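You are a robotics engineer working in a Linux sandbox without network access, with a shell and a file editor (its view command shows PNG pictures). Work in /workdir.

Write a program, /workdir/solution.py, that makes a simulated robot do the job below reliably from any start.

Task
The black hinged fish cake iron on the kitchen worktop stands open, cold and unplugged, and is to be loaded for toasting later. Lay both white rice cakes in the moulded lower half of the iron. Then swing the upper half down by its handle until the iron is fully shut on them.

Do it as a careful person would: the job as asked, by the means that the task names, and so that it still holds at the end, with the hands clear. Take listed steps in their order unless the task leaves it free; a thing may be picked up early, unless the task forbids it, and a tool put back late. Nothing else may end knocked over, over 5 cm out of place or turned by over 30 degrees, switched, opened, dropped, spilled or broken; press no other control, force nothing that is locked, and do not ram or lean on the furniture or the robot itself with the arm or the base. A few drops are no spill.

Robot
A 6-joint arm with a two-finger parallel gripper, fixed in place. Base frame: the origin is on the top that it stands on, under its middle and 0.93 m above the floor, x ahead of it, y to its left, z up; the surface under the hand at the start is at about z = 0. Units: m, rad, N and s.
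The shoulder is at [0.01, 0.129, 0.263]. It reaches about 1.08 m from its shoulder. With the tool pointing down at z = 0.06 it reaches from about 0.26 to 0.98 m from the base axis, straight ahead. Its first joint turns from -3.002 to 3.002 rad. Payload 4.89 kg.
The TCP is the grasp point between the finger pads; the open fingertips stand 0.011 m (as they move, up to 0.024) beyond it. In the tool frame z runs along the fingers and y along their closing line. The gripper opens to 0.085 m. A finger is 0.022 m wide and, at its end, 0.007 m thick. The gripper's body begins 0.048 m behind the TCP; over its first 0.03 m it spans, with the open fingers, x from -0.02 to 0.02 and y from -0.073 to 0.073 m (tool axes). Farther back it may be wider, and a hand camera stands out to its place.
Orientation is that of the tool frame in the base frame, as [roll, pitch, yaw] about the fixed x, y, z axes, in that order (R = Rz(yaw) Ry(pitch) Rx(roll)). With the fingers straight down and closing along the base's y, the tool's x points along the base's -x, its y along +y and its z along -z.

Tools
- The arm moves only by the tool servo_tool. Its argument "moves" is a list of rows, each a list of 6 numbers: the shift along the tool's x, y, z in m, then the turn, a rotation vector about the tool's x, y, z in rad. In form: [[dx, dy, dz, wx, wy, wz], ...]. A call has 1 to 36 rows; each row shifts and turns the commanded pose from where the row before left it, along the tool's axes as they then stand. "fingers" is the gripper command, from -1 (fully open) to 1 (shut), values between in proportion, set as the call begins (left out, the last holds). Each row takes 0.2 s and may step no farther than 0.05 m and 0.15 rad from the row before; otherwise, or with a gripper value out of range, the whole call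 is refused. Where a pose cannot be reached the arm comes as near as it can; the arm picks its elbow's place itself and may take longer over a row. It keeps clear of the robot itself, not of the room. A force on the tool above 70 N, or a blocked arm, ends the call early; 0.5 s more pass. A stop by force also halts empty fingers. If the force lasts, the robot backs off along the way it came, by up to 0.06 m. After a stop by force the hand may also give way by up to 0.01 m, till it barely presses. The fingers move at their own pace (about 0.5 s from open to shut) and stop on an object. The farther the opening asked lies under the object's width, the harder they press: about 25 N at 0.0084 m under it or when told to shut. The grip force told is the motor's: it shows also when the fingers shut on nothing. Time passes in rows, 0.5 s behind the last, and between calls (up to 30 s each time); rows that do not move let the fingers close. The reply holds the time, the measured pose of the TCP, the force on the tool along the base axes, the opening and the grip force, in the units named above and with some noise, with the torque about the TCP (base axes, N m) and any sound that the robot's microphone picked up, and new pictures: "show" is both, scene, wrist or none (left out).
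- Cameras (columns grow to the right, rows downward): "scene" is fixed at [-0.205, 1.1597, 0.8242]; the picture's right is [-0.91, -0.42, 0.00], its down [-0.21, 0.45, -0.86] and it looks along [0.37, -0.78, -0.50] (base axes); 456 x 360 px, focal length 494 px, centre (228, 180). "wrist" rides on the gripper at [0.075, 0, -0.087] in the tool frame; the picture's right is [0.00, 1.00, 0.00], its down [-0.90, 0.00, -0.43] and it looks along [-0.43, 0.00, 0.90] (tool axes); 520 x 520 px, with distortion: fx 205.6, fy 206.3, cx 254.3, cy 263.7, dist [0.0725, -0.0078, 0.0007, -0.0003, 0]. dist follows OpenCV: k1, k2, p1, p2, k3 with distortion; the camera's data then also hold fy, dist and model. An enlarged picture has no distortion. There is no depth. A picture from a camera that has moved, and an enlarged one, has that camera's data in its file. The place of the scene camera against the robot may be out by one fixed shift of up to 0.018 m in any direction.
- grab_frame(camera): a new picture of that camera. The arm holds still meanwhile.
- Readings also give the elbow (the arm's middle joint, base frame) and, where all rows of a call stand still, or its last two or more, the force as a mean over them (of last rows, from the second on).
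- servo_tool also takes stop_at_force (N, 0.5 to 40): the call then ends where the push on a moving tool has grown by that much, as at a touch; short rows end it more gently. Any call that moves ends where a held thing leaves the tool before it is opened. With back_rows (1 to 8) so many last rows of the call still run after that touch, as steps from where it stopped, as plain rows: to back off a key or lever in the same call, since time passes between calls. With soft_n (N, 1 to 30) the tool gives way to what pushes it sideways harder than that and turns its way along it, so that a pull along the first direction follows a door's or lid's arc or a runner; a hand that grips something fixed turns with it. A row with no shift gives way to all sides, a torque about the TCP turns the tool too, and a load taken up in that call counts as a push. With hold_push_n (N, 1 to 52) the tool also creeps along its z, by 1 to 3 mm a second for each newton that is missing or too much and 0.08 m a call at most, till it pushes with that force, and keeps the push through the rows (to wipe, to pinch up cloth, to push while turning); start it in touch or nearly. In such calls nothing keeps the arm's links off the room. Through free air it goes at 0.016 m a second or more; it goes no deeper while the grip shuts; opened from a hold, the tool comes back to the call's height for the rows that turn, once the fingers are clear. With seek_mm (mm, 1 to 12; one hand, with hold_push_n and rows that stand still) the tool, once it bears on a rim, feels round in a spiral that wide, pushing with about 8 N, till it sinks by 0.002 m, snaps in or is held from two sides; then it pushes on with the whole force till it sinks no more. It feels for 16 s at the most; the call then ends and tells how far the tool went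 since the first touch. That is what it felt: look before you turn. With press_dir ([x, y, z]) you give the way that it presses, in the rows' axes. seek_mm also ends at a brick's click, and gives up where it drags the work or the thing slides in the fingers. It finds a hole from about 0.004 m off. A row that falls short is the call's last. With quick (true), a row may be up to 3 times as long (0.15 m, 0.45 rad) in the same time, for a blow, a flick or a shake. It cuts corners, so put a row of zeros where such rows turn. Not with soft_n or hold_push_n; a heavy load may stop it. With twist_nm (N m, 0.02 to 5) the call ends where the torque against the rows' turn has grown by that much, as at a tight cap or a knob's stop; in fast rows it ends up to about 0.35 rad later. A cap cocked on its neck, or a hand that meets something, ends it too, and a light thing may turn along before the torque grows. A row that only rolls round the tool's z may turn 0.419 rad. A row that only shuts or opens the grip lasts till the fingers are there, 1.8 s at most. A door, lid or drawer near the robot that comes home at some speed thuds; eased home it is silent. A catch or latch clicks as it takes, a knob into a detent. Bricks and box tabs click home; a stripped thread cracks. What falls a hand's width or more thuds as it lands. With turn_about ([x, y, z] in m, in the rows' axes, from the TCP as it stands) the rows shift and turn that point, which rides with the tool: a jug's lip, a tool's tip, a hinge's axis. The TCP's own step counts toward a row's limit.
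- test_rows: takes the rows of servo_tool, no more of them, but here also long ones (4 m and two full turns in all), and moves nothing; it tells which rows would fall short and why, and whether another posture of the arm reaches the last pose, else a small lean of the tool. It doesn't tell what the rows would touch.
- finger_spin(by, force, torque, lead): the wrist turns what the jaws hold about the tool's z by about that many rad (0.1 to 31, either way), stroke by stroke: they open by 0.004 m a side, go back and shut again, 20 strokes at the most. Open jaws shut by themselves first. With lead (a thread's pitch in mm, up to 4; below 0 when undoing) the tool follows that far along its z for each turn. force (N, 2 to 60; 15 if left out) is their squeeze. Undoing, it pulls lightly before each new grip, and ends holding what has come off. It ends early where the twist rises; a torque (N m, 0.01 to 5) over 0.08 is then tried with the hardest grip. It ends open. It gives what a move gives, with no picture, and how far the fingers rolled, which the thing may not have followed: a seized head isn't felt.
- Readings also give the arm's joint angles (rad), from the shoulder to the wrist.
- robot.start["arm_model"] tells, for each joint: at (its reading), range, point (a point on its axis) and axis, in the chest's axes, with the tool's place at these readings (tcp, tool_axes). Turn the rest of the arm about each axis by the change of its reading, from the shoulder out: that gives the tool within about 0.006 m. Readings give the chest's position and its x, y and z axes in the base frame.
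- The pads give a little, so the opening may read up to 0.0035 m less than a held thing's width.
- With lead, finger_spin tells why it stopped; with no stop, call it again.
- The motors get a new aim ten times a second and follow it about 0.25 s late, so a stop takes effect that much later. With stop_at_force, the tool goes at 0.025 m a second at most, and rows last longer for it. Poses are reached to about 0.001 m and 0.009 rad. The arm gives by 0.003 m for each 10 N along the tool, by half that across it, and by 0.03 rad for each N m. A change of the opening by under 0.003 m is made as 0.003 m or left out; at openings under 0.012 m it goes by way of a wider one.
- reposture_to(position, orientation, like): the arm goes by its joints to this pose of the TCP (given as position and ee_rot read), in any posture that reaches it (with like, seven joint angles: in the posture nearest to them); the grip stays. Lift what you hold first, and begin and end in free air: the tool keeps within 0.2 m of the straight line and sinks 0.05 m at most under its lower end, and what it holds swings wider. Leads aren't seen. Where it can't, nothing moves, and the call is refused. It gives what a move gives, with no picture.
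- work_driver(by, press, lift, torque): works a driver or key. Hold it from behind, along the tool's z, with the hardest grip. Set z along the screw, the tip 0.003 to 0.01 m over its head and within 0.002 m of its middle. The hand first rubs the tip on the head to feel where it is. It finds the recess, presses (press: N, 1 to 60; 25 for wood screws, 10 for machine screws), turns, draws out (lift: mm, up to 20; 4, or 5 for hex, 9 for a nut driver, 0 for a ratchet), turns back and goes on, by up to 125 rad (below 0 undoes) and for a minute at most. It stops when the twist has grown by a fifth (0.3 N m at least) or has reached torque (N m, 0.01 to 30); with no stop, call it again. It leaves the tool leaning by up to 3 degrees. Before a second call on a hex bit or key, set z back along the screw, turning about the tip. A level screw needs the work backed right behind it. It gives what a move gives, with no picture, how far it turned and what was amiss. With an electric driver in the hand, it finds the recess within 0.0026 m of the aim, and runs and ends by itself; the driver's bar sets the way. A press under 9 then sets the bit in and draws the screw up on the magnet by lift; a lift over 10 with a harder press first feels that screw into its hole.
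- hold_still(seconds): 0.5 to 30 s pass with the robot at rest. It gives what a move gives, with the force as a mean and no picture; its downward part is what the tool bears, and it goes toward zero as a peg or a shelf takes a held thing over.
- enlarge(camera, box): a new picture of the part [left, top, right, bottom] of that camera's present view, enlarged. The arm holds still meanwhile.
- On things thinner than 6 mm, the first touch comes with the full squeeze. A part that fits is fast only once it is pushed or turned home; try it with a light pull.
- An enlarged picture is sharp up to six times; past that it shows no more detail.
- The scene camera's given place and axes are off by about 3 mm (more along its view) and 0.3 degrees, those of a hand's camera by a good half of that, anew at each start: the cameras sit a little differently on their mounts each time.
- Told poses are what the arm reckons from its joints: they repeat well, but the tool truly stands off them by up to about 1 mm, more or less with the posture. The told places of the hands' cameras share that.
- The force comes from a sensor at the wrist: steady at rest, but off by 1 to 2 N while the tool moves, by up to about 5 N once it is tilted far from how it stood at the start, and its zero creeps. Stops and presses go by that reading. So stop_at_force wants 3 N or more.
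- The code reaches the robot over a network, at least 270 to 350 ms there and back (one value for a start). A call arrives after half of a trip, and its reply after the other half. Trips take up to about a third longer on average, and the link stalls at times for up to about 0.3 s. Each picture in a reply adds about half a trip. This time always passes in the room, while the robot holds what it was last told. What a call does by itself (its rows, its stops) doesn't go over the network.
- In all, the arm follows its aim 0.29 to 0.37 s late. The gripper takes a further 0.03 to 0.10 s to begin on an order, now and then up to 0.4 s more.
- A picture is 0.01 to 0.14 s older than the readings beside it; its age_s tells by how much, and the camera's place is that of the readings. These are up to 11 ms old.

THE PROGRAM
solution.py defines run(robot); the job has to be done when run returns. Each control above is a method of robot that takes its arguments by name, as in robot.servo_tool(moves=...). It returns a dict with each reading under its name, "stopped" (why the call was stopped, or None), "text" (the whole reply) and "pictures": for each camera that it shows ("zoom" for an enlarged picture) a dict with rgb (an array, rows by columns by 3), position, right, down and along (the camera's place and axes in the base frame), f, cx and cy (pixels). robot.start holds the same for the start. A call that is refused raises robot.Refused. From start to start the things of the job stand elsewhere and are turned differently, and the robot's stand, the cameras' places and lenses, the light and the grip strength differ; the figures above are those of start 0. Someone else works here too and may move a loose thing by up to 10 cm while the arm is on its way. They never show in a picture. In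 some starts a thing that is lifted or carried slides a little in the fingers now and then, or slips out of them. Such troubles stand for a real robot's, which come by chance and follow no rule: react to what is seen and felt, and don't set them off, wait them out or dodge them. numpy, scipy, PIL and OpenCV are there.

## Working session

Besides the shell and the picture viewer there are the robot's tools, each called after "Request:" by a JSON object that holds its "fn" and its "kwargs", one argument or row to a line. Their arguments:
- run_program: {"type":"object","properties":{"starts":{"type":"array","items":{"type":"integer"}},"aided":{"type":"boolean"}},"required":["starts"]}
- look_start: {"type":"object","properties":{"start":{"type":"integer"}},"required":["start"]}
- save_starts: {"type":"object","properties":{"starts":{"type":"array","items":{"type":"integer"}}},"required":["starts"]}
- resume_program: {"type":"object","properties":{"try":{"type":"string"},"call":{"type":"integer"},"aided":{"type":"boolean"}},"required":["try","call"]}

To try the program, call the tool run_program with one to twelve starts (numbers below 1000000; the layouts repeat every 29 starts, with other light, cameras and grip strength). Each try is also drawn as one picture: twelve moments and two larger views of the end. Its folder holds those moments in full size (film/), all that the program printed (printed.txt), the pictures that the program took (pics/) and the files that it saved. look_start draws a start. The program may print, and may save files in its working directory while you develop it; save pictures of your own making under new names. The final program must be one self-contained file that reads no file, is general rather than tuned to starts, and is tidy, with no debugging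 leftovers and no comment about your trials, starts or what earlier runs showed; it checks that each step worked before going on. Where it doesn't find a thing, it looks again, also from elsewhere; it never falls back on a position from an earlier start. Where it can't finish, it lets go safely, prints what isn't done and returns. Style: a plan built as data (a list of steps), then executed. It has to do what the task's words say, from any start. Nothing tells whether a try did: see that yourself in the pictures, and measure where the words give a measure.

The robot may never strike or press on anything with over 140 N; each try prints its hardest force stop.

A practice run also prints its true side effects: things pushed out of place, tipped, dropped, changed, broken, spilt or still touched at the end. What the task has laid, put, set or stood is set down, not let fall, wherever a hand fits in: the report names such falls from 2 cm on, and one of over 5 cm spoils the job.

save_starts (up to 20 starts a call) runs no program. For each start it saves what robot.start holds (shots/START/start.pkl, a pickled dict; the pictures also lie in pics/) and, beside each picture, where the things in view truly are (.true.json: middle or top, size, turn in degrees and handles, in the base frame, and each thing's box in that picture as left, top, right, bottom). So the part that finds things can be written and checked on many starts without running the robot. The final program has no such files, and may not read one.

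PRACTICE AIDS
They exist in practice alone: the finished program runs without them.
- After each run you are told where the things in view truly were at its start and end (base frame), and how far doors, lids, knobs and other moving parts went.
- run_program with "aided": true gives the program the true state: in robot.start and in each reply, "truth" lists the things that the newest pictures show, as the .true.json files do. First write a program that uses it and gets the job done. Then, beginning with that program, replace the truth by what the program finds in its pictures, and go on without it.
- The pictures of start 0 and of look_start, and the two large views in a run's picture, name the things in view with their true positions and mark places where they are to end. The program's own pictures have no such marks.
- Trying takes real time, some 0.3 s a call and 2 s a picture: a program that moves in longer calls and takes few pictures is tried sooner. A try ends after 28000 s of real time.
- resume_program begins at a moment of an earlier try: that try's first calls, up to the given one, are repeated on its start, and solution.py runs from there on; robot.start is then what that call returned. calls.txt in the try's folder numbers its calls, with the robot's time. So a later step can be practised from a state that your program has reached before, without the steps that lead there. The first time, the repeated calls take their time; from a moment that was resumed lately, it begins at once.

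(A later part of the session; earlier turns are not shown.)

```bash
cd /workdir && cat parts/d_plan.py
```

```text
# ---------------------------------------------------------------- planning

SQUEEZE = 0.093           # share of a cake's size by which the fingers close on it
GRIP_ROOM = 0.014         # opening beyond a cake's size on the way in ...
RELEASE_ROOM = 0.010      # ... and on the way out
PUSH_OPENING = 0.004
PUSH_GAP = 0.007          # the fingers come down this far behind a cake that they push
TIP_GAP = 0.002           # fingertips over what a cake lies on
HOVER = 0.03              # the hand stops this far over its grip for a last look
LIFT = 0.014              # a cake is carried this far over what it lay on ...
OVER_RIM = 0.044          # ... but comes into the mould this far over its floor
BAR_IN_HAND = 0.009 * Z
LEAST_MARGIN = 0.3
DETOURS = [(0, 0), (0.015, 0), (0.03, 0), (0, 0.03), (0.06, 0.03), (0.10, 0.06), (0.16, 0.1)]    # up, out
MOST_LEAN = np.radians(60)
EASY, HARDEST = 1.2, 7.0  # costs of a transfer
PAD = np.array([(x, 0, z) for x in np.linspace(-0.01, 0.01, 9) for z in np.linspace(-0.03, -0.001, 12)])
LEANS = np.radians(np.arange(-56, 57, 8))
TILTS = np.radians([0, 10, -10, 30, -30])
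# Ways to take a cake, as (roll, shift from its middle, raise), each a share of the most allowed.
SQUARE = [(0, 0, 0)]
MAKESHIFTS = [*itertools.product((0, 1, -1), (0, 1, -1), (0,)), (0, 0, 1)]

Grip = namedtuple("Grip", "tool size load cost")       # load: the cake in the tool's frame
Bed = namedtuple("Bed", "cake approach cost")          # where a cake may be laid, and from how high
Placing = namedtuple("Placing", "tool bed cost")
Transfer = namedtuple("Transfer", "cake grip placing cost")
Push = namedtuple("Push", "cake tool stroke cost")


class Room:
    """What is known of the surroundings, and how well an arm posture clears them."""

    BACK = -0.20          # nothing behind the raised lid is known, so it counts as a wall

    def __init__(self, kinematics):
        self.kinematics = kinematics
        self.iron = None
        self.lid_angle = LID_STOP
        self.solids = []
        self.cakes = []
        self.clutter = None
        self.footing = []       # points at which things have been seen to stand on the worktop
        self.tried = []         # tool poses at which the hand has gone for a cake

    def set_iron(self, iron, lid_angle):
        self.iron, self.lid_angle = iron, lid_angle
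        self.solids = iron_solids(iron, lid_angle)

    def set_cakes(self, cakes):
        self.cakes = cakes
        for box in [self.solids[0], *map(cake_box, cakes)]:
            self.footing.extend(carry(box.frame, CUBE * box.half)[:, :2])

    def inland(self, points):
        """How far points surely lie inside the worktop, which spans all that has stood on it."""
        planes = ConvexHull(self.footing).equations
        return -(np.asarray(points)[..., :2] @ planes[:, :2].T + planes[:, 2]).max(-1)

    def distance(self, points, without=None):
        """From points to the nearest thing that stands up from the worktop or the mould."""
        base, *solids = self.solids
        solids += [cake_box(cake) for cake in self.cakes if cake is not without]
        inside = local(self.iron, points)
        over_mould = np.abs(inside[:, :2]).max(1) < MOULD_HALF
        distances = [solid.distance(points) for solid in solids]
        distances += [np.where(over_mould, 1.0, base.distance(points)), inside[:, 0] - self.BACK]
        if self.clutter is not None:
            distances.append(self.clutter.distance(points))
        return np.min(distances, axis=0)

    def margin(self, joints, opening, without=None, load=None):
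        """The tightest clearance as a share of the one wished for; load is a held cake."""
        tool = self.kinematics.forward(joints)[0]
        hand, links = hand_balls(opening), self.kinematics.link_balls(joints)
        if load is not None:
            spots = carry(load, CUBE * (CAKE_HALF - CAKE_ROUNDING))
            hand = np.vstack([hand, np.c_[spots, np.full(len(spots), CAKE_ROUNDING)]])
        centres = np.vstack([carry(tool, hand[:, :3]), links[:, :3]])
        radii = np.r_[hand[:, 3], links[:, 3]]
        wished = np.r_[np.where(hand[:, 3] < 0.008, 0.008, 0.014), np.full(len(links), 0.016)]
        clear = self.distance(centres, without) - radii
        clear = np.where(radii < 0.008, clear, np.minimum(clear, centres[:, 2] - radii))
        return (clear / wished).min()

    def margin_at(self, tool, seed, opening, without=None, load=None):
        joints = self.kinematics.inverse(tool, seed)
        return -np.inf if joints is None else self.margin(joints, opening, without, load)


def joint_path(kinematics, corners):
    """Tool poses, one row apart, and their joint angles along straight lines of the joints."""
    dense = np.vstack([np.linspace(a, b, int(np.abs(b - a).max() / 0.01) + 2)[1:]
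                       for a, b in zip(corners, corners[1:])])
    path = [(kinematics.forward(corners[0])[0], corners[0])]
    for joints in dense[:-1]:
        tool = kinematics.forward(joints)[0]
        distance, angle = gap(path[-1][0], tool)
        if distance > 0.022 or angle > 0.1:
            path.append((tool, joints))
    return path + [(kinematics.forward(dense[-1])[0], dense[-1])]


def sunk(room, path, opening, without, load):
    """The poses of a path, rising no sooner than its clearance asks: a cake that slips falls less."""
    heights = np.array([underside(tool @ load) for tool, _ in path])
    level, needed = heights[0], []
    for (tool, joints), height in zip(path, heights):
        wished = min(room.margin(joints, opening, without, load), 1.0)
        while level < height and room.margin_at(shifted(tool, (level - height) * Z), joints,
                                                opening, without, load) < wished:
            level = min(level + 0.008, height)
        needed.append(level)
    needed[-1] = max(level, heights[-1])
    ramp = 0.015 * np.maximum(np.arange(len(path)) - 1, 0)
    ramped = [np.max(needed[i:] - ramp[:len(path) - i]) for i in range(len(path))]
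    lowest = min(heights[0], heights[-1])
    return [shifted(tool, (max(min(level, height), lowest) - height) * Z)
            for (tool, _), height, level in zip(path, heights, ramped)]


def plan_route(arm, room, target, opening, without=None, load=None):
    """A clear way to a tool pose, direct or by way of higher places; None if there is none."""
    kinematics, here = arm.kinematics, arm.joints
    goal = kinematics.inverse(target, here)
    if goal is None or room.margin(goal, opening, without, load) < LEAST_MARGIN:
        return None
    climb = 0 * Z if load is None else max(target[2, 3] - arm.aim[2, 3], 0) * Z
    for up, out in DETOURS:
        shift = up * Z + out * room.iron[:3, 0]
        detour = [kinematics.inverse(shifted(tool, by), joints) for tool, by, joints
                  in ((arm.aim, shift + climb, here), (target, shift, goal)) if by.any()]
        if any(joints is None for joints in detour):
            continue
        path = joint_path(kinematics, [here, *detour, goal])
        margins = np.array([room.margin(joints, opening, without, load) for _, joints in path])
        if (margins < np.minimum(np.maximum.accumulate(margins), min(margins[-1], 1.0)) - 0.15).any():
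            continue
        poses = [tool for tool, _ in path] if load is None else sunk(room, path, opening, without, load)
        poses = poses[1:-1] + [target]
        if arm.can_follow(poses):
            return poses
    return None


def lean_of(tool):
    return np.arccos(np.clip(-tool[2, 2], -1, 1))


def tips_below(axes, size):
    """How far the lowest corner of the fingertips lies below the point between them."""
    return 0.011 * abs(axes[2, 0]) + (size / 2 + 0.002) * abs(axes[2, 1])


def crowding(room, seed, tool, heights, limit, opening, without=None, load=None):
    """The cost of the tightest clearance at these heights over a pose; zero where it is ample."""
    cost = 0.0
    for height in heights:
        if cost < limit:
            margin = room.margin_at(shifted(tool, height * Z), seed, opening, without, load)
            cost = max(cost, 2.2 * max(1.1 - margin, 0) ** 1.5 if margin >= LEAST_MARGIN else np.inf)
    return cost


def repeats(room, tool):
    """The cost of trying again what has failed."""
    return 0.4 * sum(np.abs(tried - tool).max() < 0.1 and gap(tried, tool)[0] < 0.006 for tried in room.tried)


def pinch(cake, across, size, lean, roll, aside, higher):
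    """A grip on two opposite edges of a cake, the tool leaning about its closing line.

    Unless it is shifted aside, the part of the pads that meets the cake
    is kept near the cake's middle, lest the cake pivot between them.
    """
    middle, half_height = cake[:3, 3], np.abs(cake[2, :3]) @ CAKE_HALF
    down = unit(across * across[2] - Z)
    sideways = np.cross(across, down)
    rolled = turn(sideways, roll * 0.005 / size)
    axes = rolled @ turn(across, lean) @ np.c_[sideways, across, down]
    beyond_middle = min((half_height - TIP_GAP - 0.004 * higher - tips_below(axes, size)) / -axes[2, 2], 0.008)
    pad = (beyond_middle * Z + PAD) @ axes.T
    off_centre = pad[pad[:, 2] < max(half_height, pad[:, 2].min() + 0.004)].mean(0) @ sideways
    shift = aside * 0.45 * np.abs(sideways @ cake[:3, :3]) @ CAKE_HALF - 0.7 * off_centre
    tool = pose(middle + shift * sideways + (beyond_middle - tip_reach(size * (1 - SQUEEZE))) * axes[:, 2], axes)
    return Grip(tool, size, np.linalg.inv(tool) @ pose(middle, rolled @ cake[:3, :3]),
                0.75 * lean_of(tool) ** 2 + 0.7 * abs(roll) + 0.7 * abs(aside) + 0.6 * higher)


def grips(room, cake, axis, ways):
    """Grips across a cake's length (axis 0) or its width (axis 1)."""
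    if abs(cake[2, axis]) > 0.6:
        return
    for sign, lean, way in itertools.product((1, -1), LEANS, ways):
        grip = pinch(cake, sign * cake[:3, axis], 2 * CAKE_HALF[axis], lean, *way)
        if lean_of(grip.tool) < MOST_LEAN:
            yield grip._replace(cost=grip.cost + repeats(room, grip.tool))


def placings(grip, bed):
    """Tool poses that set a held cake down on a bed, if need be with one edge first."""
    floor = underside(bed.cake)
    for flip, tilt in itertools.product(([1, 1, 1], [1, -1, -1], [-1, 1, -1], [-1, -1, 1]), TILTS):
        level = bed.cake[:3, :3] * flip @ grip.load[:3, :3].T
        axes = turn(level[:, 1], tilt) @ level @ grip.load[:3, :3]
        middle = np.r_[bed.cake[:2, 3], floor + np.abs(axes[2]) @ CAKE_HALF]
        tool = pose(middle, axes) @ np.linalg.inv(grip.load)
        if lean_of(tool) < MOST_LEAN:
            tips = carry(tool, tip_reach(grip.size * (1 - SQUEEZE)) * Z)[2] - tips_below(tool, grip.size)
            short = max(floor + TIP_GAP / 2 - tips, 0)
            yield Placing(shifted(tool, short * Z), bed,
                          bed.cost + 0.75 * lean_of(tool) ** 2 + 2.5 * abs(tilt) + 80 * short)


def by_cost(choices):
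    return sorted(choices, key=lambda choice: choice.cost)


def cheapest(choices):
    return min(filter(None, choices), key=lambda choice: choice.cost, default=None)


def best_transfer(room, seed, cake, choices, beds, limit):
    """The cheapest way to move a cake onto one of the beds; None if none costs under the limit."""
    best, least = None, min((bed.cost for bed in beds), default=np.inf)
    for grip in by_cost(choices):
        if grip.cost + least >= limit:
            break
        before = room.kinematics.inverse(grip.tool, seed)
        if before is None:
            continue
        taking = grip.cost + crowding(room, before, grip.tool, (0, HOVER, 2 * HOVER),
                                      limit - grip.cost, grip.size + GRIP_ROOM, cake)
        in_reach = [bed for bed in beds if taking + bed.cost < limit]
        for placing in by_cost(placing for bed in in_reach for placing in placings(grip, bed)):
            if taking + placing.cost >= limit:
                break
            after = room.kinematics.inverse(placing.tool, before)
            if after is None:
                continue
            cost = taking + placing.cost + 0.025 * np.abs(after - before).max() ** 2
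            cost += crowding(room, after, placing.tool, (0, OVER_RIM), limit - cost,
                             grip.size + RELEASE_ROOM, cake, grip.load)
            if cost < limit:
                best, limit = Transfer(cake, grip, placing, cost), cost
    return best


def into_mould(room, seed, cake, axis, limit):
    """The best transfer of a cake onto a fish; the rear one is to be filled first."""
    beds = [Bed(room.iron @ pose((side * (FISH_X + out), 0, MOULD_FLOOR + CAKE_HALF[2]), turn(Z, np.pi / 2)),
                OVER_RIM, 30 * abs(out)) for side in (-1, 1) for out in (0, 0.006, -0.007)]
    choices = list(grips(room, cake, axis, SQUARE))
    return (best_transfer(room, seed, cake, choices, beds[:3], min(limit, EASY))
            or best_transfer(room, seed, cake, choices, beds, limit))


def staging_beds(room, seed, cake):
    """Free places on the worktop from which a cake would be easy to take into the mould."""
    spots = Grid(cake[:3, 3], 0.2, 0.008).points(CAKE_HALF[2]).reshape(-1, 3)
    free = np.minimum(room.distance(spots, without=cake), room.solids[0].distance(spots))
    inland = room.inland(spots)
    worth = np.where((free > 0.045) & (inland > 0.012), np.minimum(free, 0.085) + np.minimum(inland, 0.08) / 2
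                     - np.abs(local(room.iron, spots)[:, 0]) / 4, -np.inf)
    later = copy.copy(room)
    later.cakes = [other for other in room.cakes if other is not cake]
    for rank in range(3):
        if worth.max() == -np.inf:
            return
        spot = spots[worth.argmax()]
        worth[np.linalg.norm(spots - spot, axis=1) < 0.025] = -np.inf
        for yaw in np.radians(np.arange(0, 180, 22.5)):
            staged = pose(spot, room.iron[:3, :3] @ turn(Z, yaw))
            onward = into_mould(later, seed, staged, 0, 0.8 * EASY)
            if onward:
                yield Bed(staged, LIFT, onward.cost + 0.15 * rank)


def via_worktop(room, seed, cake):
    choices = [grip for axis in (0, 1) for grip in grips(room, cake, axis, MAKESHIFTS)]
    return best_transfer(room, seed, cake, choices, list(staging_beds(room, seed, cake)), HARDEST)


def strokes(room, seed, cake):
    """Shifts that would slide a cake to where the fingers get at it, each with the cost of that grip."""
    later = copy.copy(room)
    later.cakes = [other for other in room.cakes if other is not cake]
    edge = cake[:3, np.abs(cake[2, :3]).argmin()]
    outline = carry(cake, CUBE * (CAKE_HALF - CAKE_ROUNDING))
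    for angle, length in itertools.product(np.radians(np.arange(0, 360, 30)), (0.035, 0.07)):
        stroke = length * turn(Z, angle) @ unit(edge * (1, 1, 0))
        clear = [later.distance(outline + share * stroke).min() for share in (0, 0.5, 1)]
        if min(clear) > min(clear[0], 0.008) - 0.002 and room.inland(cake[:3, 3] + stroke) > 0.012:
            cost = 2 * EASY
            for grip in by_cost(g for axis in (0, 1) for g in grips(room, shifted(cake, stroke), axis, SQUARE)):
                if grip.cost < cost:
                    cost = min(cost, grip.cost + crowding(later, seed, grip.tool, (0,), cost, grip.size + GRIP_ROOM))
            if cost < 2 * EASY:
                yield stroke, cost + 0.5 * abs(np.sin(2 * angle))


def pushing_tool(cake, ahead, axes):
    """The tool with its shut fingers just behind a cake that is to be pushed this way."""
    height = max(underside(cake), 0) + 2 * TIP_GAP + tips_below(axes, 0.014)
    tool = pose([*cake[:2, 3], height] - 0.03 * ahead - tip_reach(PUSH_OPENING) * axes[:, 2], axes)
    balls = hand_balls(PUSH_OPENING)
    while (cake_box(cake).distance(carry(tool, balls[:, :3])) - balls[:, 3]).min() < PUSH_GAP:
        tool = shifted(tool, -0.002 * ahead)
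    return tool


def best_push(room, seed, cake, limit):
    """The cheapest way to slide a cake out of a tight place; or None."""
    best = None
    for (stroke, onward), forward, sideways, spin in itertools.product(
            sorted(strokes(room, seed, cake), key=lambda pair: pair[1]), (0, 0.2, -0.3, 0.4, 0.6, 0.8),
            (0, 0.3, -0.3, 0.6, -0.6), np.radians(np.arange(0, 360, 45))):
        ahead = unit(stroke)
        axes = np.c_[ahead, np.cross(Z, ahead), Z] @ turn(Y, forward) @ turn(X, np.pi + sideways) @ turn(Z, spin)
        cost = 1.5 * EASY + onward + 0.75 * lean_of(axes) ** 2 + 0.3 * abs(np.sin(2 * spin))
        if cost < limit:
            tool, stroke = pushing_tool(cake, ahead, axes), stroke + PUSH_GAP * ahead
            cost += repeats(room, tool) + crowding(room, seed, tool, (0, HOVER, 2 * HOVER), limit - cost, PUSH_OPENING)
            cost += crowding(room, seed, shifted(tool, stroke), (0, HOVER), limit - cost, PUSH_OPENING, without=cake)
            if cost < limit:
                best, limit = Push(cake, tool, stroke, cost), cost
    return best


def next_move(room, seed, cakes):
    """Straight into the mould where that is easy, else first to a better place on the worktop."""
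    move = (cheapest(into_mould(room, seed, cake, 0, EASY) for cake in cakes)
            or cheapest(via_worktop(room, seed, cake) for cake in cakes))
    if move and move.cost < 2 * EASY:
        return move
    return cheapest([move, *(best_push(room, seed, cake, move.cost if move else HARDEST) for cake in cakes),
                     *(into_mould(room, seed, cake, axis, HARDEST) for cake in cakes for axis in (0, 1))])


def handle_grip(iron, lid_angle):
    """The tool astride the handle's bar. It keeps a slant, so the bar turns between the pads."""
    slant = np.radians(35) + 0.15 * lid_angle
    along = -(np.cos(slant) * X + np.sin(slant) * Z)
    axes = np.c_[Y, np.cross(along, Y), along] @ turn(Y, np.radians(15))
    bar = carry(lid_frame(np.eye(4), lid_angle), HANDLE)
    return iron @ pose(bar, axes) @ pose(-BAR_IN_HAND)


def lid_angle_at(iron, tool):
    """The lid's angle when its handle is held by the tool at this pose."""
    x, _, z = local(iron, carry(tool, BAR_IN_HAND)) - HINGE
    return np.arctan2(z, x) - np.arctan2(HANDLE[2], HANDLE[0])


def viewpoints(iron, spot, height):
    """Tool poses from which the hand's camera looks down on a spot, the best first."""
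    for higher, (lean, yaw) in itertools.product(
            (0, 0.05, -0.04), ((0, 0), (15, 0), (0, 30), (0, -30), (25, 0), (15, 45), (15, -45))):
        heading = iron[:3, :3] @ turn(Z, np.radians(yaw))
        axes = heading @ turn(Y, np.radians(lean)) @ turn(X, np.pi)
        yield pose(np.r_[spot[:2], height + higher], axes)
```

```bash
cd /workdir && cat parts/e_job.py parts/z_dev.py; cat chk.py; cat lg.py
```

```text
# ---------------------------------------------------------------- the job

LOOK_HEIGHT = 0.21
OVER_MOULD = (0.05, 0, 0)                     # places to look down on, in the iron's frame
LOOKOUTS = [(0.05, -0.18, 0), (0.05, 0.16, 0), (0.0, -0.30, 0), (0.12, -0.08, 0)]
HANDLE_OPENING = 0.040
STAND_OFF = pose((0, 0, -0.06))
STAYS_OPEN, SHUT, PAST_SHUT = np.radians([80, 1.5, -4])    # angles of the lid
HOLDING = 0.35            # least grip force (N) that means something is between the pads
FIRM_ENOUGH = 0.7         # grip force (N) that carries a cake
CUT_SHORT = "the move was cut short"


class Job:
    def __init__(self, robot):
        self.arm = Arm(robot)
        self.room = Room(self.arm.kinematics)
        self.way_out = None       # where the hand backs off to from among things
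        self.taken = None         # the transfer under way, while the hand has its cake
        self.shut = False

    # Moving

    def travel(self, targets, opening=None, without=None, load=None):
        """Go to the first of these tool poses to which there is a clear way; False if stopped short."""
        fingers = {"fingers": finger_command(opening)} if opening else {}
        for target in targets:
            route = plan_route(self.arm, self.room, target, opening or self.arm.opening, without, load)
            if route:
                return self.arm.follow(route, **fingers)
        raise Trouble("there is no clear way for the arm")

    def look_down(self, spot, height=LOOK_HEIGHT):
        require(self.travel(viewpoints(self.room.iron, spot, height), FULL_OPENING), CUT_SHORT)
        return self.arm.view()

    def back_off(self):
        way_out, self.way_out = self.way_out, None
        if way_out is not None:
            any(self.arm.straight(way_out, step=0.012) for _ in range(3))

    def let_go(self):
        """Put back a cake that is still held, loosen the fingers and back off."""
        arm = self.arm
        if self.taken and arm.grips_with(HOLDING):
            source = self.taken.grip.tool
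            self.back_off()
            with contextlib.suppress(Trouble):
                self.carry_to(shifted(source, LIFT * Z))
            self.lower(pose([*arm.aim[:2, 3], source[2, 3]], arm.aim[:3, :3]))
        if arm.grips_with(HOLDING):
            arm.set_fingers(min(arm.opening + 1.5 * RELEASE_ROOM, FULL_OPENING))
        self.taken = None
        self.back_off()

    # Looking

    def spot_iron(self):
        """Find the iron from afar, swinging the hand's camera round until it shows."""
        arm, room = self.arm, self.room
        if room.iron is not None:
            self.travel(viewpoints(room.iron, carry(room.iron, 0.1 * X), 0.36), FULL_OPENING)
        home = arm.aim
        for swing in (0, 1.0, -1.0):
            if swing:
                require(arm.straight(home @ pose(axes=turn(Z, swing))), CUT_SHORT)
            views = {camera: arm.view(camera) for camera in ("wrist", "scene")}
            for slab in dark_slabs(list(views.values()), 3):
                middle = slab[:3, 3]
                close_ups = [arm.close_up(camera, view, middle + 0.1 * Z, 0.24)
                             for camera, view in views.items()]
                for view in close_ups:
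                    iron = iron_by_marks(view, middle, 0.07)
                    if iron is not None:
                        log("spotted", iron_error(iron))
                        room.set_iron(iron, room.lid_angle)
                        return
        raise Trouble("the iron is not to be seen")

    def survey(self):
        """Place the iron exactly, then look from other places until both cakes have shown well."""
        room = self.room
        room.cakes = []
        require(room.iron is not None, "the iron has not been found")
        views = [self.look_down(carry(room.iron, OVER_MOULD))]
        iron = iron_by_marks(views[0], room.iron[:3, 3], 0.12)
        require(iron is not None, "the iron is no longer where it was seen")
        log("iron", iron_error(iron))
        room.set_iron(iron, room.lid_angle)
        loose = [fit.frame[:3, 3] for fit in find_cakes(views, room) if not is_laid(iron, fit.frame)]
        spots = [np.mean(loose, 0)] if loose else []
        fits = []
        for spot in spots + list(carry(iron, LOOKOUTS)):
            with contextlib.suppress(Trouble):
                views.append(self.look_down(spot))
                fits = max(find_cakes(views[-2:], room), fits, key=lambda found: sum(fit.support for fit in found))
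            if sum(fit.support > 0.68 for fit in fits) == 2:
                break
        room.set_cakes([fit.frame for fit in fits])
        room.clutter = Clutter(views, iron, room.cakes)
        log("cakes", [cake_words(iron, cake) for cake in room.cakes], [round(f.support, 2) for f in fits])

    def laid(self):
        return sum(is_laid(self.room.iron, cake) for cake in self.room.cakes)

    # The cakes

    def move_cake(self):
        """Lay a loose cake in the mould or, if it is hard to get at, bring it to a better place."""
        room = self.room
        loose = [cake for cake in room.cakes if not is_laid(room.iron, cake)]
        require(loose, "no loose rice cake is to be seen")
        move = next_move(room, self.arm.joints, loose)
        require(move, "there is no room to move a rice cake")
        log("move", move_words(room, self.arm.joints, move))
        if isinstance(move, Push):
            self.push(move)
        else:
            self.pick_up(move)
            self.set_down(move)

    def come_down(self, cake, tool, opening):
        """Bring the fingers down beside a cake, correcting their pose by a last look at it."""
        arm, room = self.arm, self.room
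        room.tried.append(tool)
        require(self.travel([shifted(tool, 2 * HOVER * Z)], opening), CUT_SHORT)
        self.way_out = arm.aim
        require(arm.straight(shifted(tool, HOVER * Z)), CUT_SHORT)
        seen = refit_cake(arm.view(), cake, room.solids)
        distance, angle = gap(seen.frame, cake)
        log("hover", cake_words(room.iron, seen.frame), np.round(seen[1:], 2), np.round([distance, angle], 4))
        require(seen.support > 0.45 and distance < 0.009 and angle < 0.15,
                "the rice cake is no longer where it was seen")
        tool = seen.frame @ np.linalg.inv(cake) @ tool
        above = shifted(tool, 0.8 * HOVER * Z)
        require(arm.follow(line(arm.aim, above, 0.01) + line(above, tool, 0.0024), stop_at_force=4),
                "the fingers met something beside the rice cake")
        return tool

    def push(self, move):
        arm = self.arm
        tool = self.come_down(move.cake, move.tool, PUSH_OPENING)
        arm.straight(shifted(tool, move.stroke), step=0.005, stop_at_force=5)
        arm.straight(shifted(arm.aim, -0.6 * PUSH_GAP * unit(move.stroke)))
        self.way_out = shifted(arm.aim, HOVER * Z)
        self.back_off()

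    def pick_up(self, transfer):
        arm, grip = self.arm, transfer.grip
        tool = self.come_down(transfer.cake, grip.tool, grip.size + GRIP_ROOM)
        # Tightening in steps dents a cake, so the fingers always close on it in one go.
        arm.set_fingers(grip.size * (1 - SQUEEZE))
        if not arm.grips_with(FIRM_ENOUGH):
            arm.set_fingers(grip.size + RELEASE_ROOM)
            arm.set_fingers(grip.size * (1 - 1.27 * SQUEEZE))
        require(arm.grips_with(HOLDING), "the fingers found no rice cake")
        self.taken, self.way_out = transfer, shifted(tool, LIFT * Z)
        self.back_off()

    def carry_to(self, tool):
        """Carry the held cake; a move that ended as it slid in the fingers is taken up again."""
        for _ in range(4):
            require(self.arm.grips_with(HOLDING), "the rice cake slipped out")
            arrived = self.travel([tool], without=self.taken.cake, load=self.taken.grip.load)
            if arrived and self.arm.grips_with(HOLDING):
                return
        raise Trouble("the rice cake could not be carried")

    def set_down(self, transfer):
        arm, grip = self.arm, transfer.grip
        tool, approach = transfer.placing.tool, transfer.placing.bed.approach * Z
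        self.carry_to(shifted(tool, approach))
        slide = slide_in(arm.view(), arm.tool, grip.load) * (1, 1, 0)
        if np.linalg.norm(slide) > 0.004:
            tool = shifted(tool, -slide)
            self.carry_to(shifted(tool, approach))
        self.lower(tool)
        self.taken = None
        arm.set_fingers(grip.size + RELEASE_ROOM)
        self.back_off()

    def lower(self, tool):
        """Bring a held cake down gently till it rests."""
        arm, near = self.arm, shifted(tool, 0.012 * Z)
        self.way_out = shifted(tool, OVER_RIM * Z)
        for _ in range(4):
            quick = line(arm.aim, near, 0.005) if arm.aim[2, 3] > near[2, 3] else [arm.aim]
            arm.follow(quick + line(quick[-1], shifted(tool, -0.001 * Z), 0.0015), stop_at_force=3)
            if arm.tool[2, 3] < tool[2, 3] + 0.006 or not arm.grips_with(HOLDING):
                return

    # The lid

    def swing_lid(self, to, step, **options):
        """Take the held handle along its arc; False if stopped short."""
        arm, room = self.arm, self.room
        angles = np.linspace(room.lid_angle, to, int(abs(to - room.lid_angle) / step) + 2)
        try:
            return arm.follow([handle_grip(room.iron, angle) for angle in angles[1:]], **options)
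        finally:
            room.set_iron(room.iron, lid_angle_at(room.iron, arm.tool))
            self.way_out = arm.tool @ STAND_OFF

    def shut_lid(self):
        arm, room = self.arm, self.room
        arc = [handle_grip(room.iron, angle) for angle in np.linspace(room.lid_angle, PAST_SHUT, 30)]
        require(self.travel([arc[0] @ STAND_OFF], HANDLE_OPENING), CUT_SHORT)
        self.way_out = arm.aim
        if room.lid_angle > STAYS_OPEN:
            lights = arm.view().sample(np.array(room.cakes)[:, :3, 3] - 0.01 * room.iron[:3, 0])
            log("stand-off", lights)
            require(not (lights < 0.55).any(), "a rice cake is no longer where it was laid")
        require(arm.can_follow(arc), "the arm cannot follow the lid's arc")
        require(arm.straight(arc[0], step=0.005, stop_at_force=6), "the fingers met something by the handle")
        arm.set_fingers(0)
        require(abs(arm.opening - 2 * HANDLE_RADIUS) < 0.004, "the fingers missed the handle")
        if self.swing_lid(np.radians(6), np.radians(2.7)):
            self.swing_lid(PAST_SHUT, np.radians(0.6), stop_at_force=8)
        log("lid felt", np.degrees(room.lid_angle))
        if room.lid_angle > SHUT and arm.opening > HANDLE_RADIUS:
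            print("  trouble: the lid does not shut; opening it again so that it cannot fall")
            self.swing_lid(LID_STOP - SHUT, np.radians(2.7))
        arm.set_fingers(0.030)
        self.back_off()

    def look_at_lid(self):
        """The lid is shut if the hand felt it close and it still hides the cakes."""
        room = self.room
        if room.lid_angle < STAYS_OPEN:
            view = self.look_down(carry(room.iron, OVER_MOULD))
            hidden = not any(is_white([view], cake) for cake in room.cakes)
            self.shut = hidden and room.lid_angle < SHUT
            room.set_iron(room.iron, 0.0 if hidden else LID_STOP)
        if room.lid_angle > STAYS_OPEN:
            self.survey()


Step = namedtuple("Step", "words act look done tries")

PLAN = [
    Step("find the iron and the rice cakes",
         Job.spot_iron, Job.survey, lambda job: len(job.room.cakes) > 0, 5),
    Step("lay the first rice cake in the mould",
         Job.move_cake, Job.survey, lambda job: job.laid() >= 1, 12),
    Step("lay the second rice cake in the mould",
         Job.move_cake, Job.survey, lambda job: job.laid() >= 2, 12),
    Step("swing the lid shut by its handle and take the hand clear",
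         Job.shut_lid, Job.look_at_lid, lambda job: job.shut, 4),
]


def attempt(job, work):
    """Do a piece of work; if it runs into trouble, say so and free the hand."""
    try:
        work(job)
    except (Trouble, job.arm.robot.Refused) as trouble:
        print(f"  trouble: {trouble}")
        log("TROUBLE", trouble)
        with contextlib.suppress(Trouble, job.arm.robot.Refused):
            job.let_go()


def run(robot):
    """Work on the first step of the plan that is not seen to be done, until none is left."""
    job, tries = Job(robot), Counter()
    while left := [step for step in PLAN if not step.done(job)]:
        step = left[0]
        if tries[step] == step.tries:
            print("NOT done: " + "; ".join(step.words for step in left))
            return
        tries[step] += 1
        attempt(job, step.act)
        attempt(job, step.look)
        if step.done(job):
            print(f"done: {step.words}")


def log(*items):
    text = " ".join(str(i) for i in items)
    text = " | ".join(l for l in text.split("\n") if not l.startswith(("chest", "elbow", "joints allow", "ee_rot")))
    with open("log.txt", "a") as f:
        f.write(text.replace("np.float64", "") + "\n")


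IRON0 = pose((0.2475, 0.29, 0), turn(Z, np.radians(135)))


def iron_error(T):
    d = np.linalg.inv(IRON0) @ T
    return np.r_[d[:2, 3] * 1000, np.degrees(np.arctan2(d[1, 0], d[0, 0]))].round(1)


def cake_words(iron, c):
    return f"base {c[:3, 3].round(4)} yaw {np.degrees(np.arctan2(c[1, 0], c[0, 0])):.0f} tilt {np.degrees(np.arccos(min(1, abs(c[2, 2])))):.0f} iron {local(iron, c[:3, 3])[:2].round(4)}"


_view_init, _count = View.__init__, [0]


def _dumping_init(self, picture, body):
    import pickle
    _view_init(self, picture, body)
    meta = {k: v for k, v in picture.items() if k != "rgb"}
    png = cv2.imencode(".png", np.ascontiguousarray(picture["rgb"]))[1]
    with open("views.pkl", "ab") as f:
        pickle.dump((meta, png, body), f)
    log("VIEW", _count[0])
    _count[0] += 1


View.__init__ = _dumping_init


def _view(self, camera="wrist"):
    reply = self.robot.grab_frame(camera=camera)
    truth = reply.get("truth") or []
    things = truth.get("things", truth) if isinstance(truth, dict) else truth
    try:
        words = [(t["centre"], t.get("yaw"), t.get("tilt")) for t in things if t["name"] == "rice cake"]
    except Exception:
        words = str(truth)[:600]
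    view = View(reply["pictures"][camera], self.body())
    log("  truth", words)
    return view


Arm.view = _view


def xyy(c):
    l = np.linalg.inv(IRON0) @ c
    return f"({l[0,3]:.3f},{l[1,3]:.3f},{l[2,3]:.3f},{(np.degrees(np.arctan2(l[1,0],l[0,0]))+90)%180-90:.0f})"


def move_words(room, seed, t):
    c = t.cake
    if isinstance(t, Push):
        return f"{xyy(c)} PUSH lean{np.degrees(lean_of(t.tool)):.0f} m{room.margin_at(t.tool, seed, PUSH_OPENING):.1f} >{xyy(shifted(c, t.stroke))} c{t.cost:.1f}"
    g, P = t.grip, t.placing.tool
    m = min(room.margin_at(shifted(g.tool, u * Z), seed, g.size + GRIP_ROOM, without=c) for u in (0, .03, .06))
    m2 = min(room.margin_at(shifted(P, u * Z), seed, g.size + RELEASE_ROOM, without=c, load=g.load) for u in (0, OVER_RIM))
    d = turn_vector((g.tool @ g.load)[:3, :3] @ c[:3, :3].T)
    ex = (f" roll{np.degrees(np.hypot(*d[:2])):.0f}" if np.hypot(*d[:2]) > 0.01 else "") + (f" off{g.load[0,3]*1000:.0f}" if abs(g.load[0, 3]) > 0.008 else "")
    tl = np.degrees(np.arccos(min(1, abs((P @ g.load)[2, 2]))))
    return f"{xyy(c)} {'LW'[int(g.size<0.05)]}{np.degrees(lean_of(g.tool)):.0f}{ex} m{m:.1f}/{m2:.1f} >{xyy(t.placing.bed.cake)}{f' tilt{tl:.0f}' if tl>1 else ''} c{t.cost:.1f}"
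"""Health summary of runs: hover supports, grip forces, wrist forces at grip, slides."""
import sys,re,ast,numpy as np
H=[];G=[];F=[];S=[];C=[];P=[]
for d in sys.argv[1:]:
    prev=None
    for l in open(d+'/log.txt'):
        if l.startswith('hover'):
            n=[float(x) for x in re.findall(r'-?\d+\.?\d*(?:e-?\d+)?',l.split('iron')[1])];H.append(n[2:6])
        if l.startswith('follow'):
            m=re.search(r'wrist_force: (\[.*?\])',l);prev=np.array(ast.literal_eval(m[1]))
        if l.startswith(('fingers 0.0544','fingers 0.0363','fingers 0.05 2','fingers 0.0529','fingers 0.0353')):
            G.append(float(re.search(r'grip_force: (\S+)',l)[1]));m=re.search(r'mean force: (\[.*?\])',l)
            if m: F.append(ast.literal_eval(m[1])[2]-prev[2])
        if l.startswith('in hand'):
            n=[float(x) for x in re.findall(r'-?\d+\.?\d*(?:e-?\d+)?',l)];S.append([n[0],1000*np.hypot(n[2],n[3]),1000*n[4]])
        if l.startswith('cakes'): C+= [float(x) for x in re.findall(r'\d\.\d+',l.rsplit('[',1)[1])]
q=lambda a:np.percentile(a,[0,5,50,95,100],axis=0).round(3).T.tolist()
H=np.array(H);ok=(H[:,0]>0.45)&(H[:,2]<0.009)
print('hover ok',ok.sum(),q(H[ok]));print('hover rejected',H[~ok].tolist());print('grip',q(G),'dFz',q(F));print('in hand',q(S));print('survey',q(C))
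import sys,re
V='-v' in sys.argv;S='-s' in sys.argv
for d in sys.argv[1:]:
    if d.startswith('-'): continue
    print('==',d);last=None
    for l in open(d+'/log.txt'):
        l=l.rstrip()
        if l.startswith(('follow','fingers')):
            if not V and not re.search('leant|stopp|left the|slip|thud|click|short|hardest',l) and l.startswith('follow'): continue
            l=re.sub(r'\| (clock|moment|joint angles|position|mean force)[^|]*','',l)
            l=re.sub(r'; the commanded pose.*','',l)
            l=l.replace('the force on the tool changed by as much as was asked','FORCE')
        elif l.startswith(('cake fit','VIEW','marks')) and not V: continue
        elif l.startswith('  truth') and not V:
            if l==last: continue
            last=l
        if S and not l.startswith(('move','TROUBLE','lid felt')) and 'left the' not in l: continue
        print(l[:230])
```

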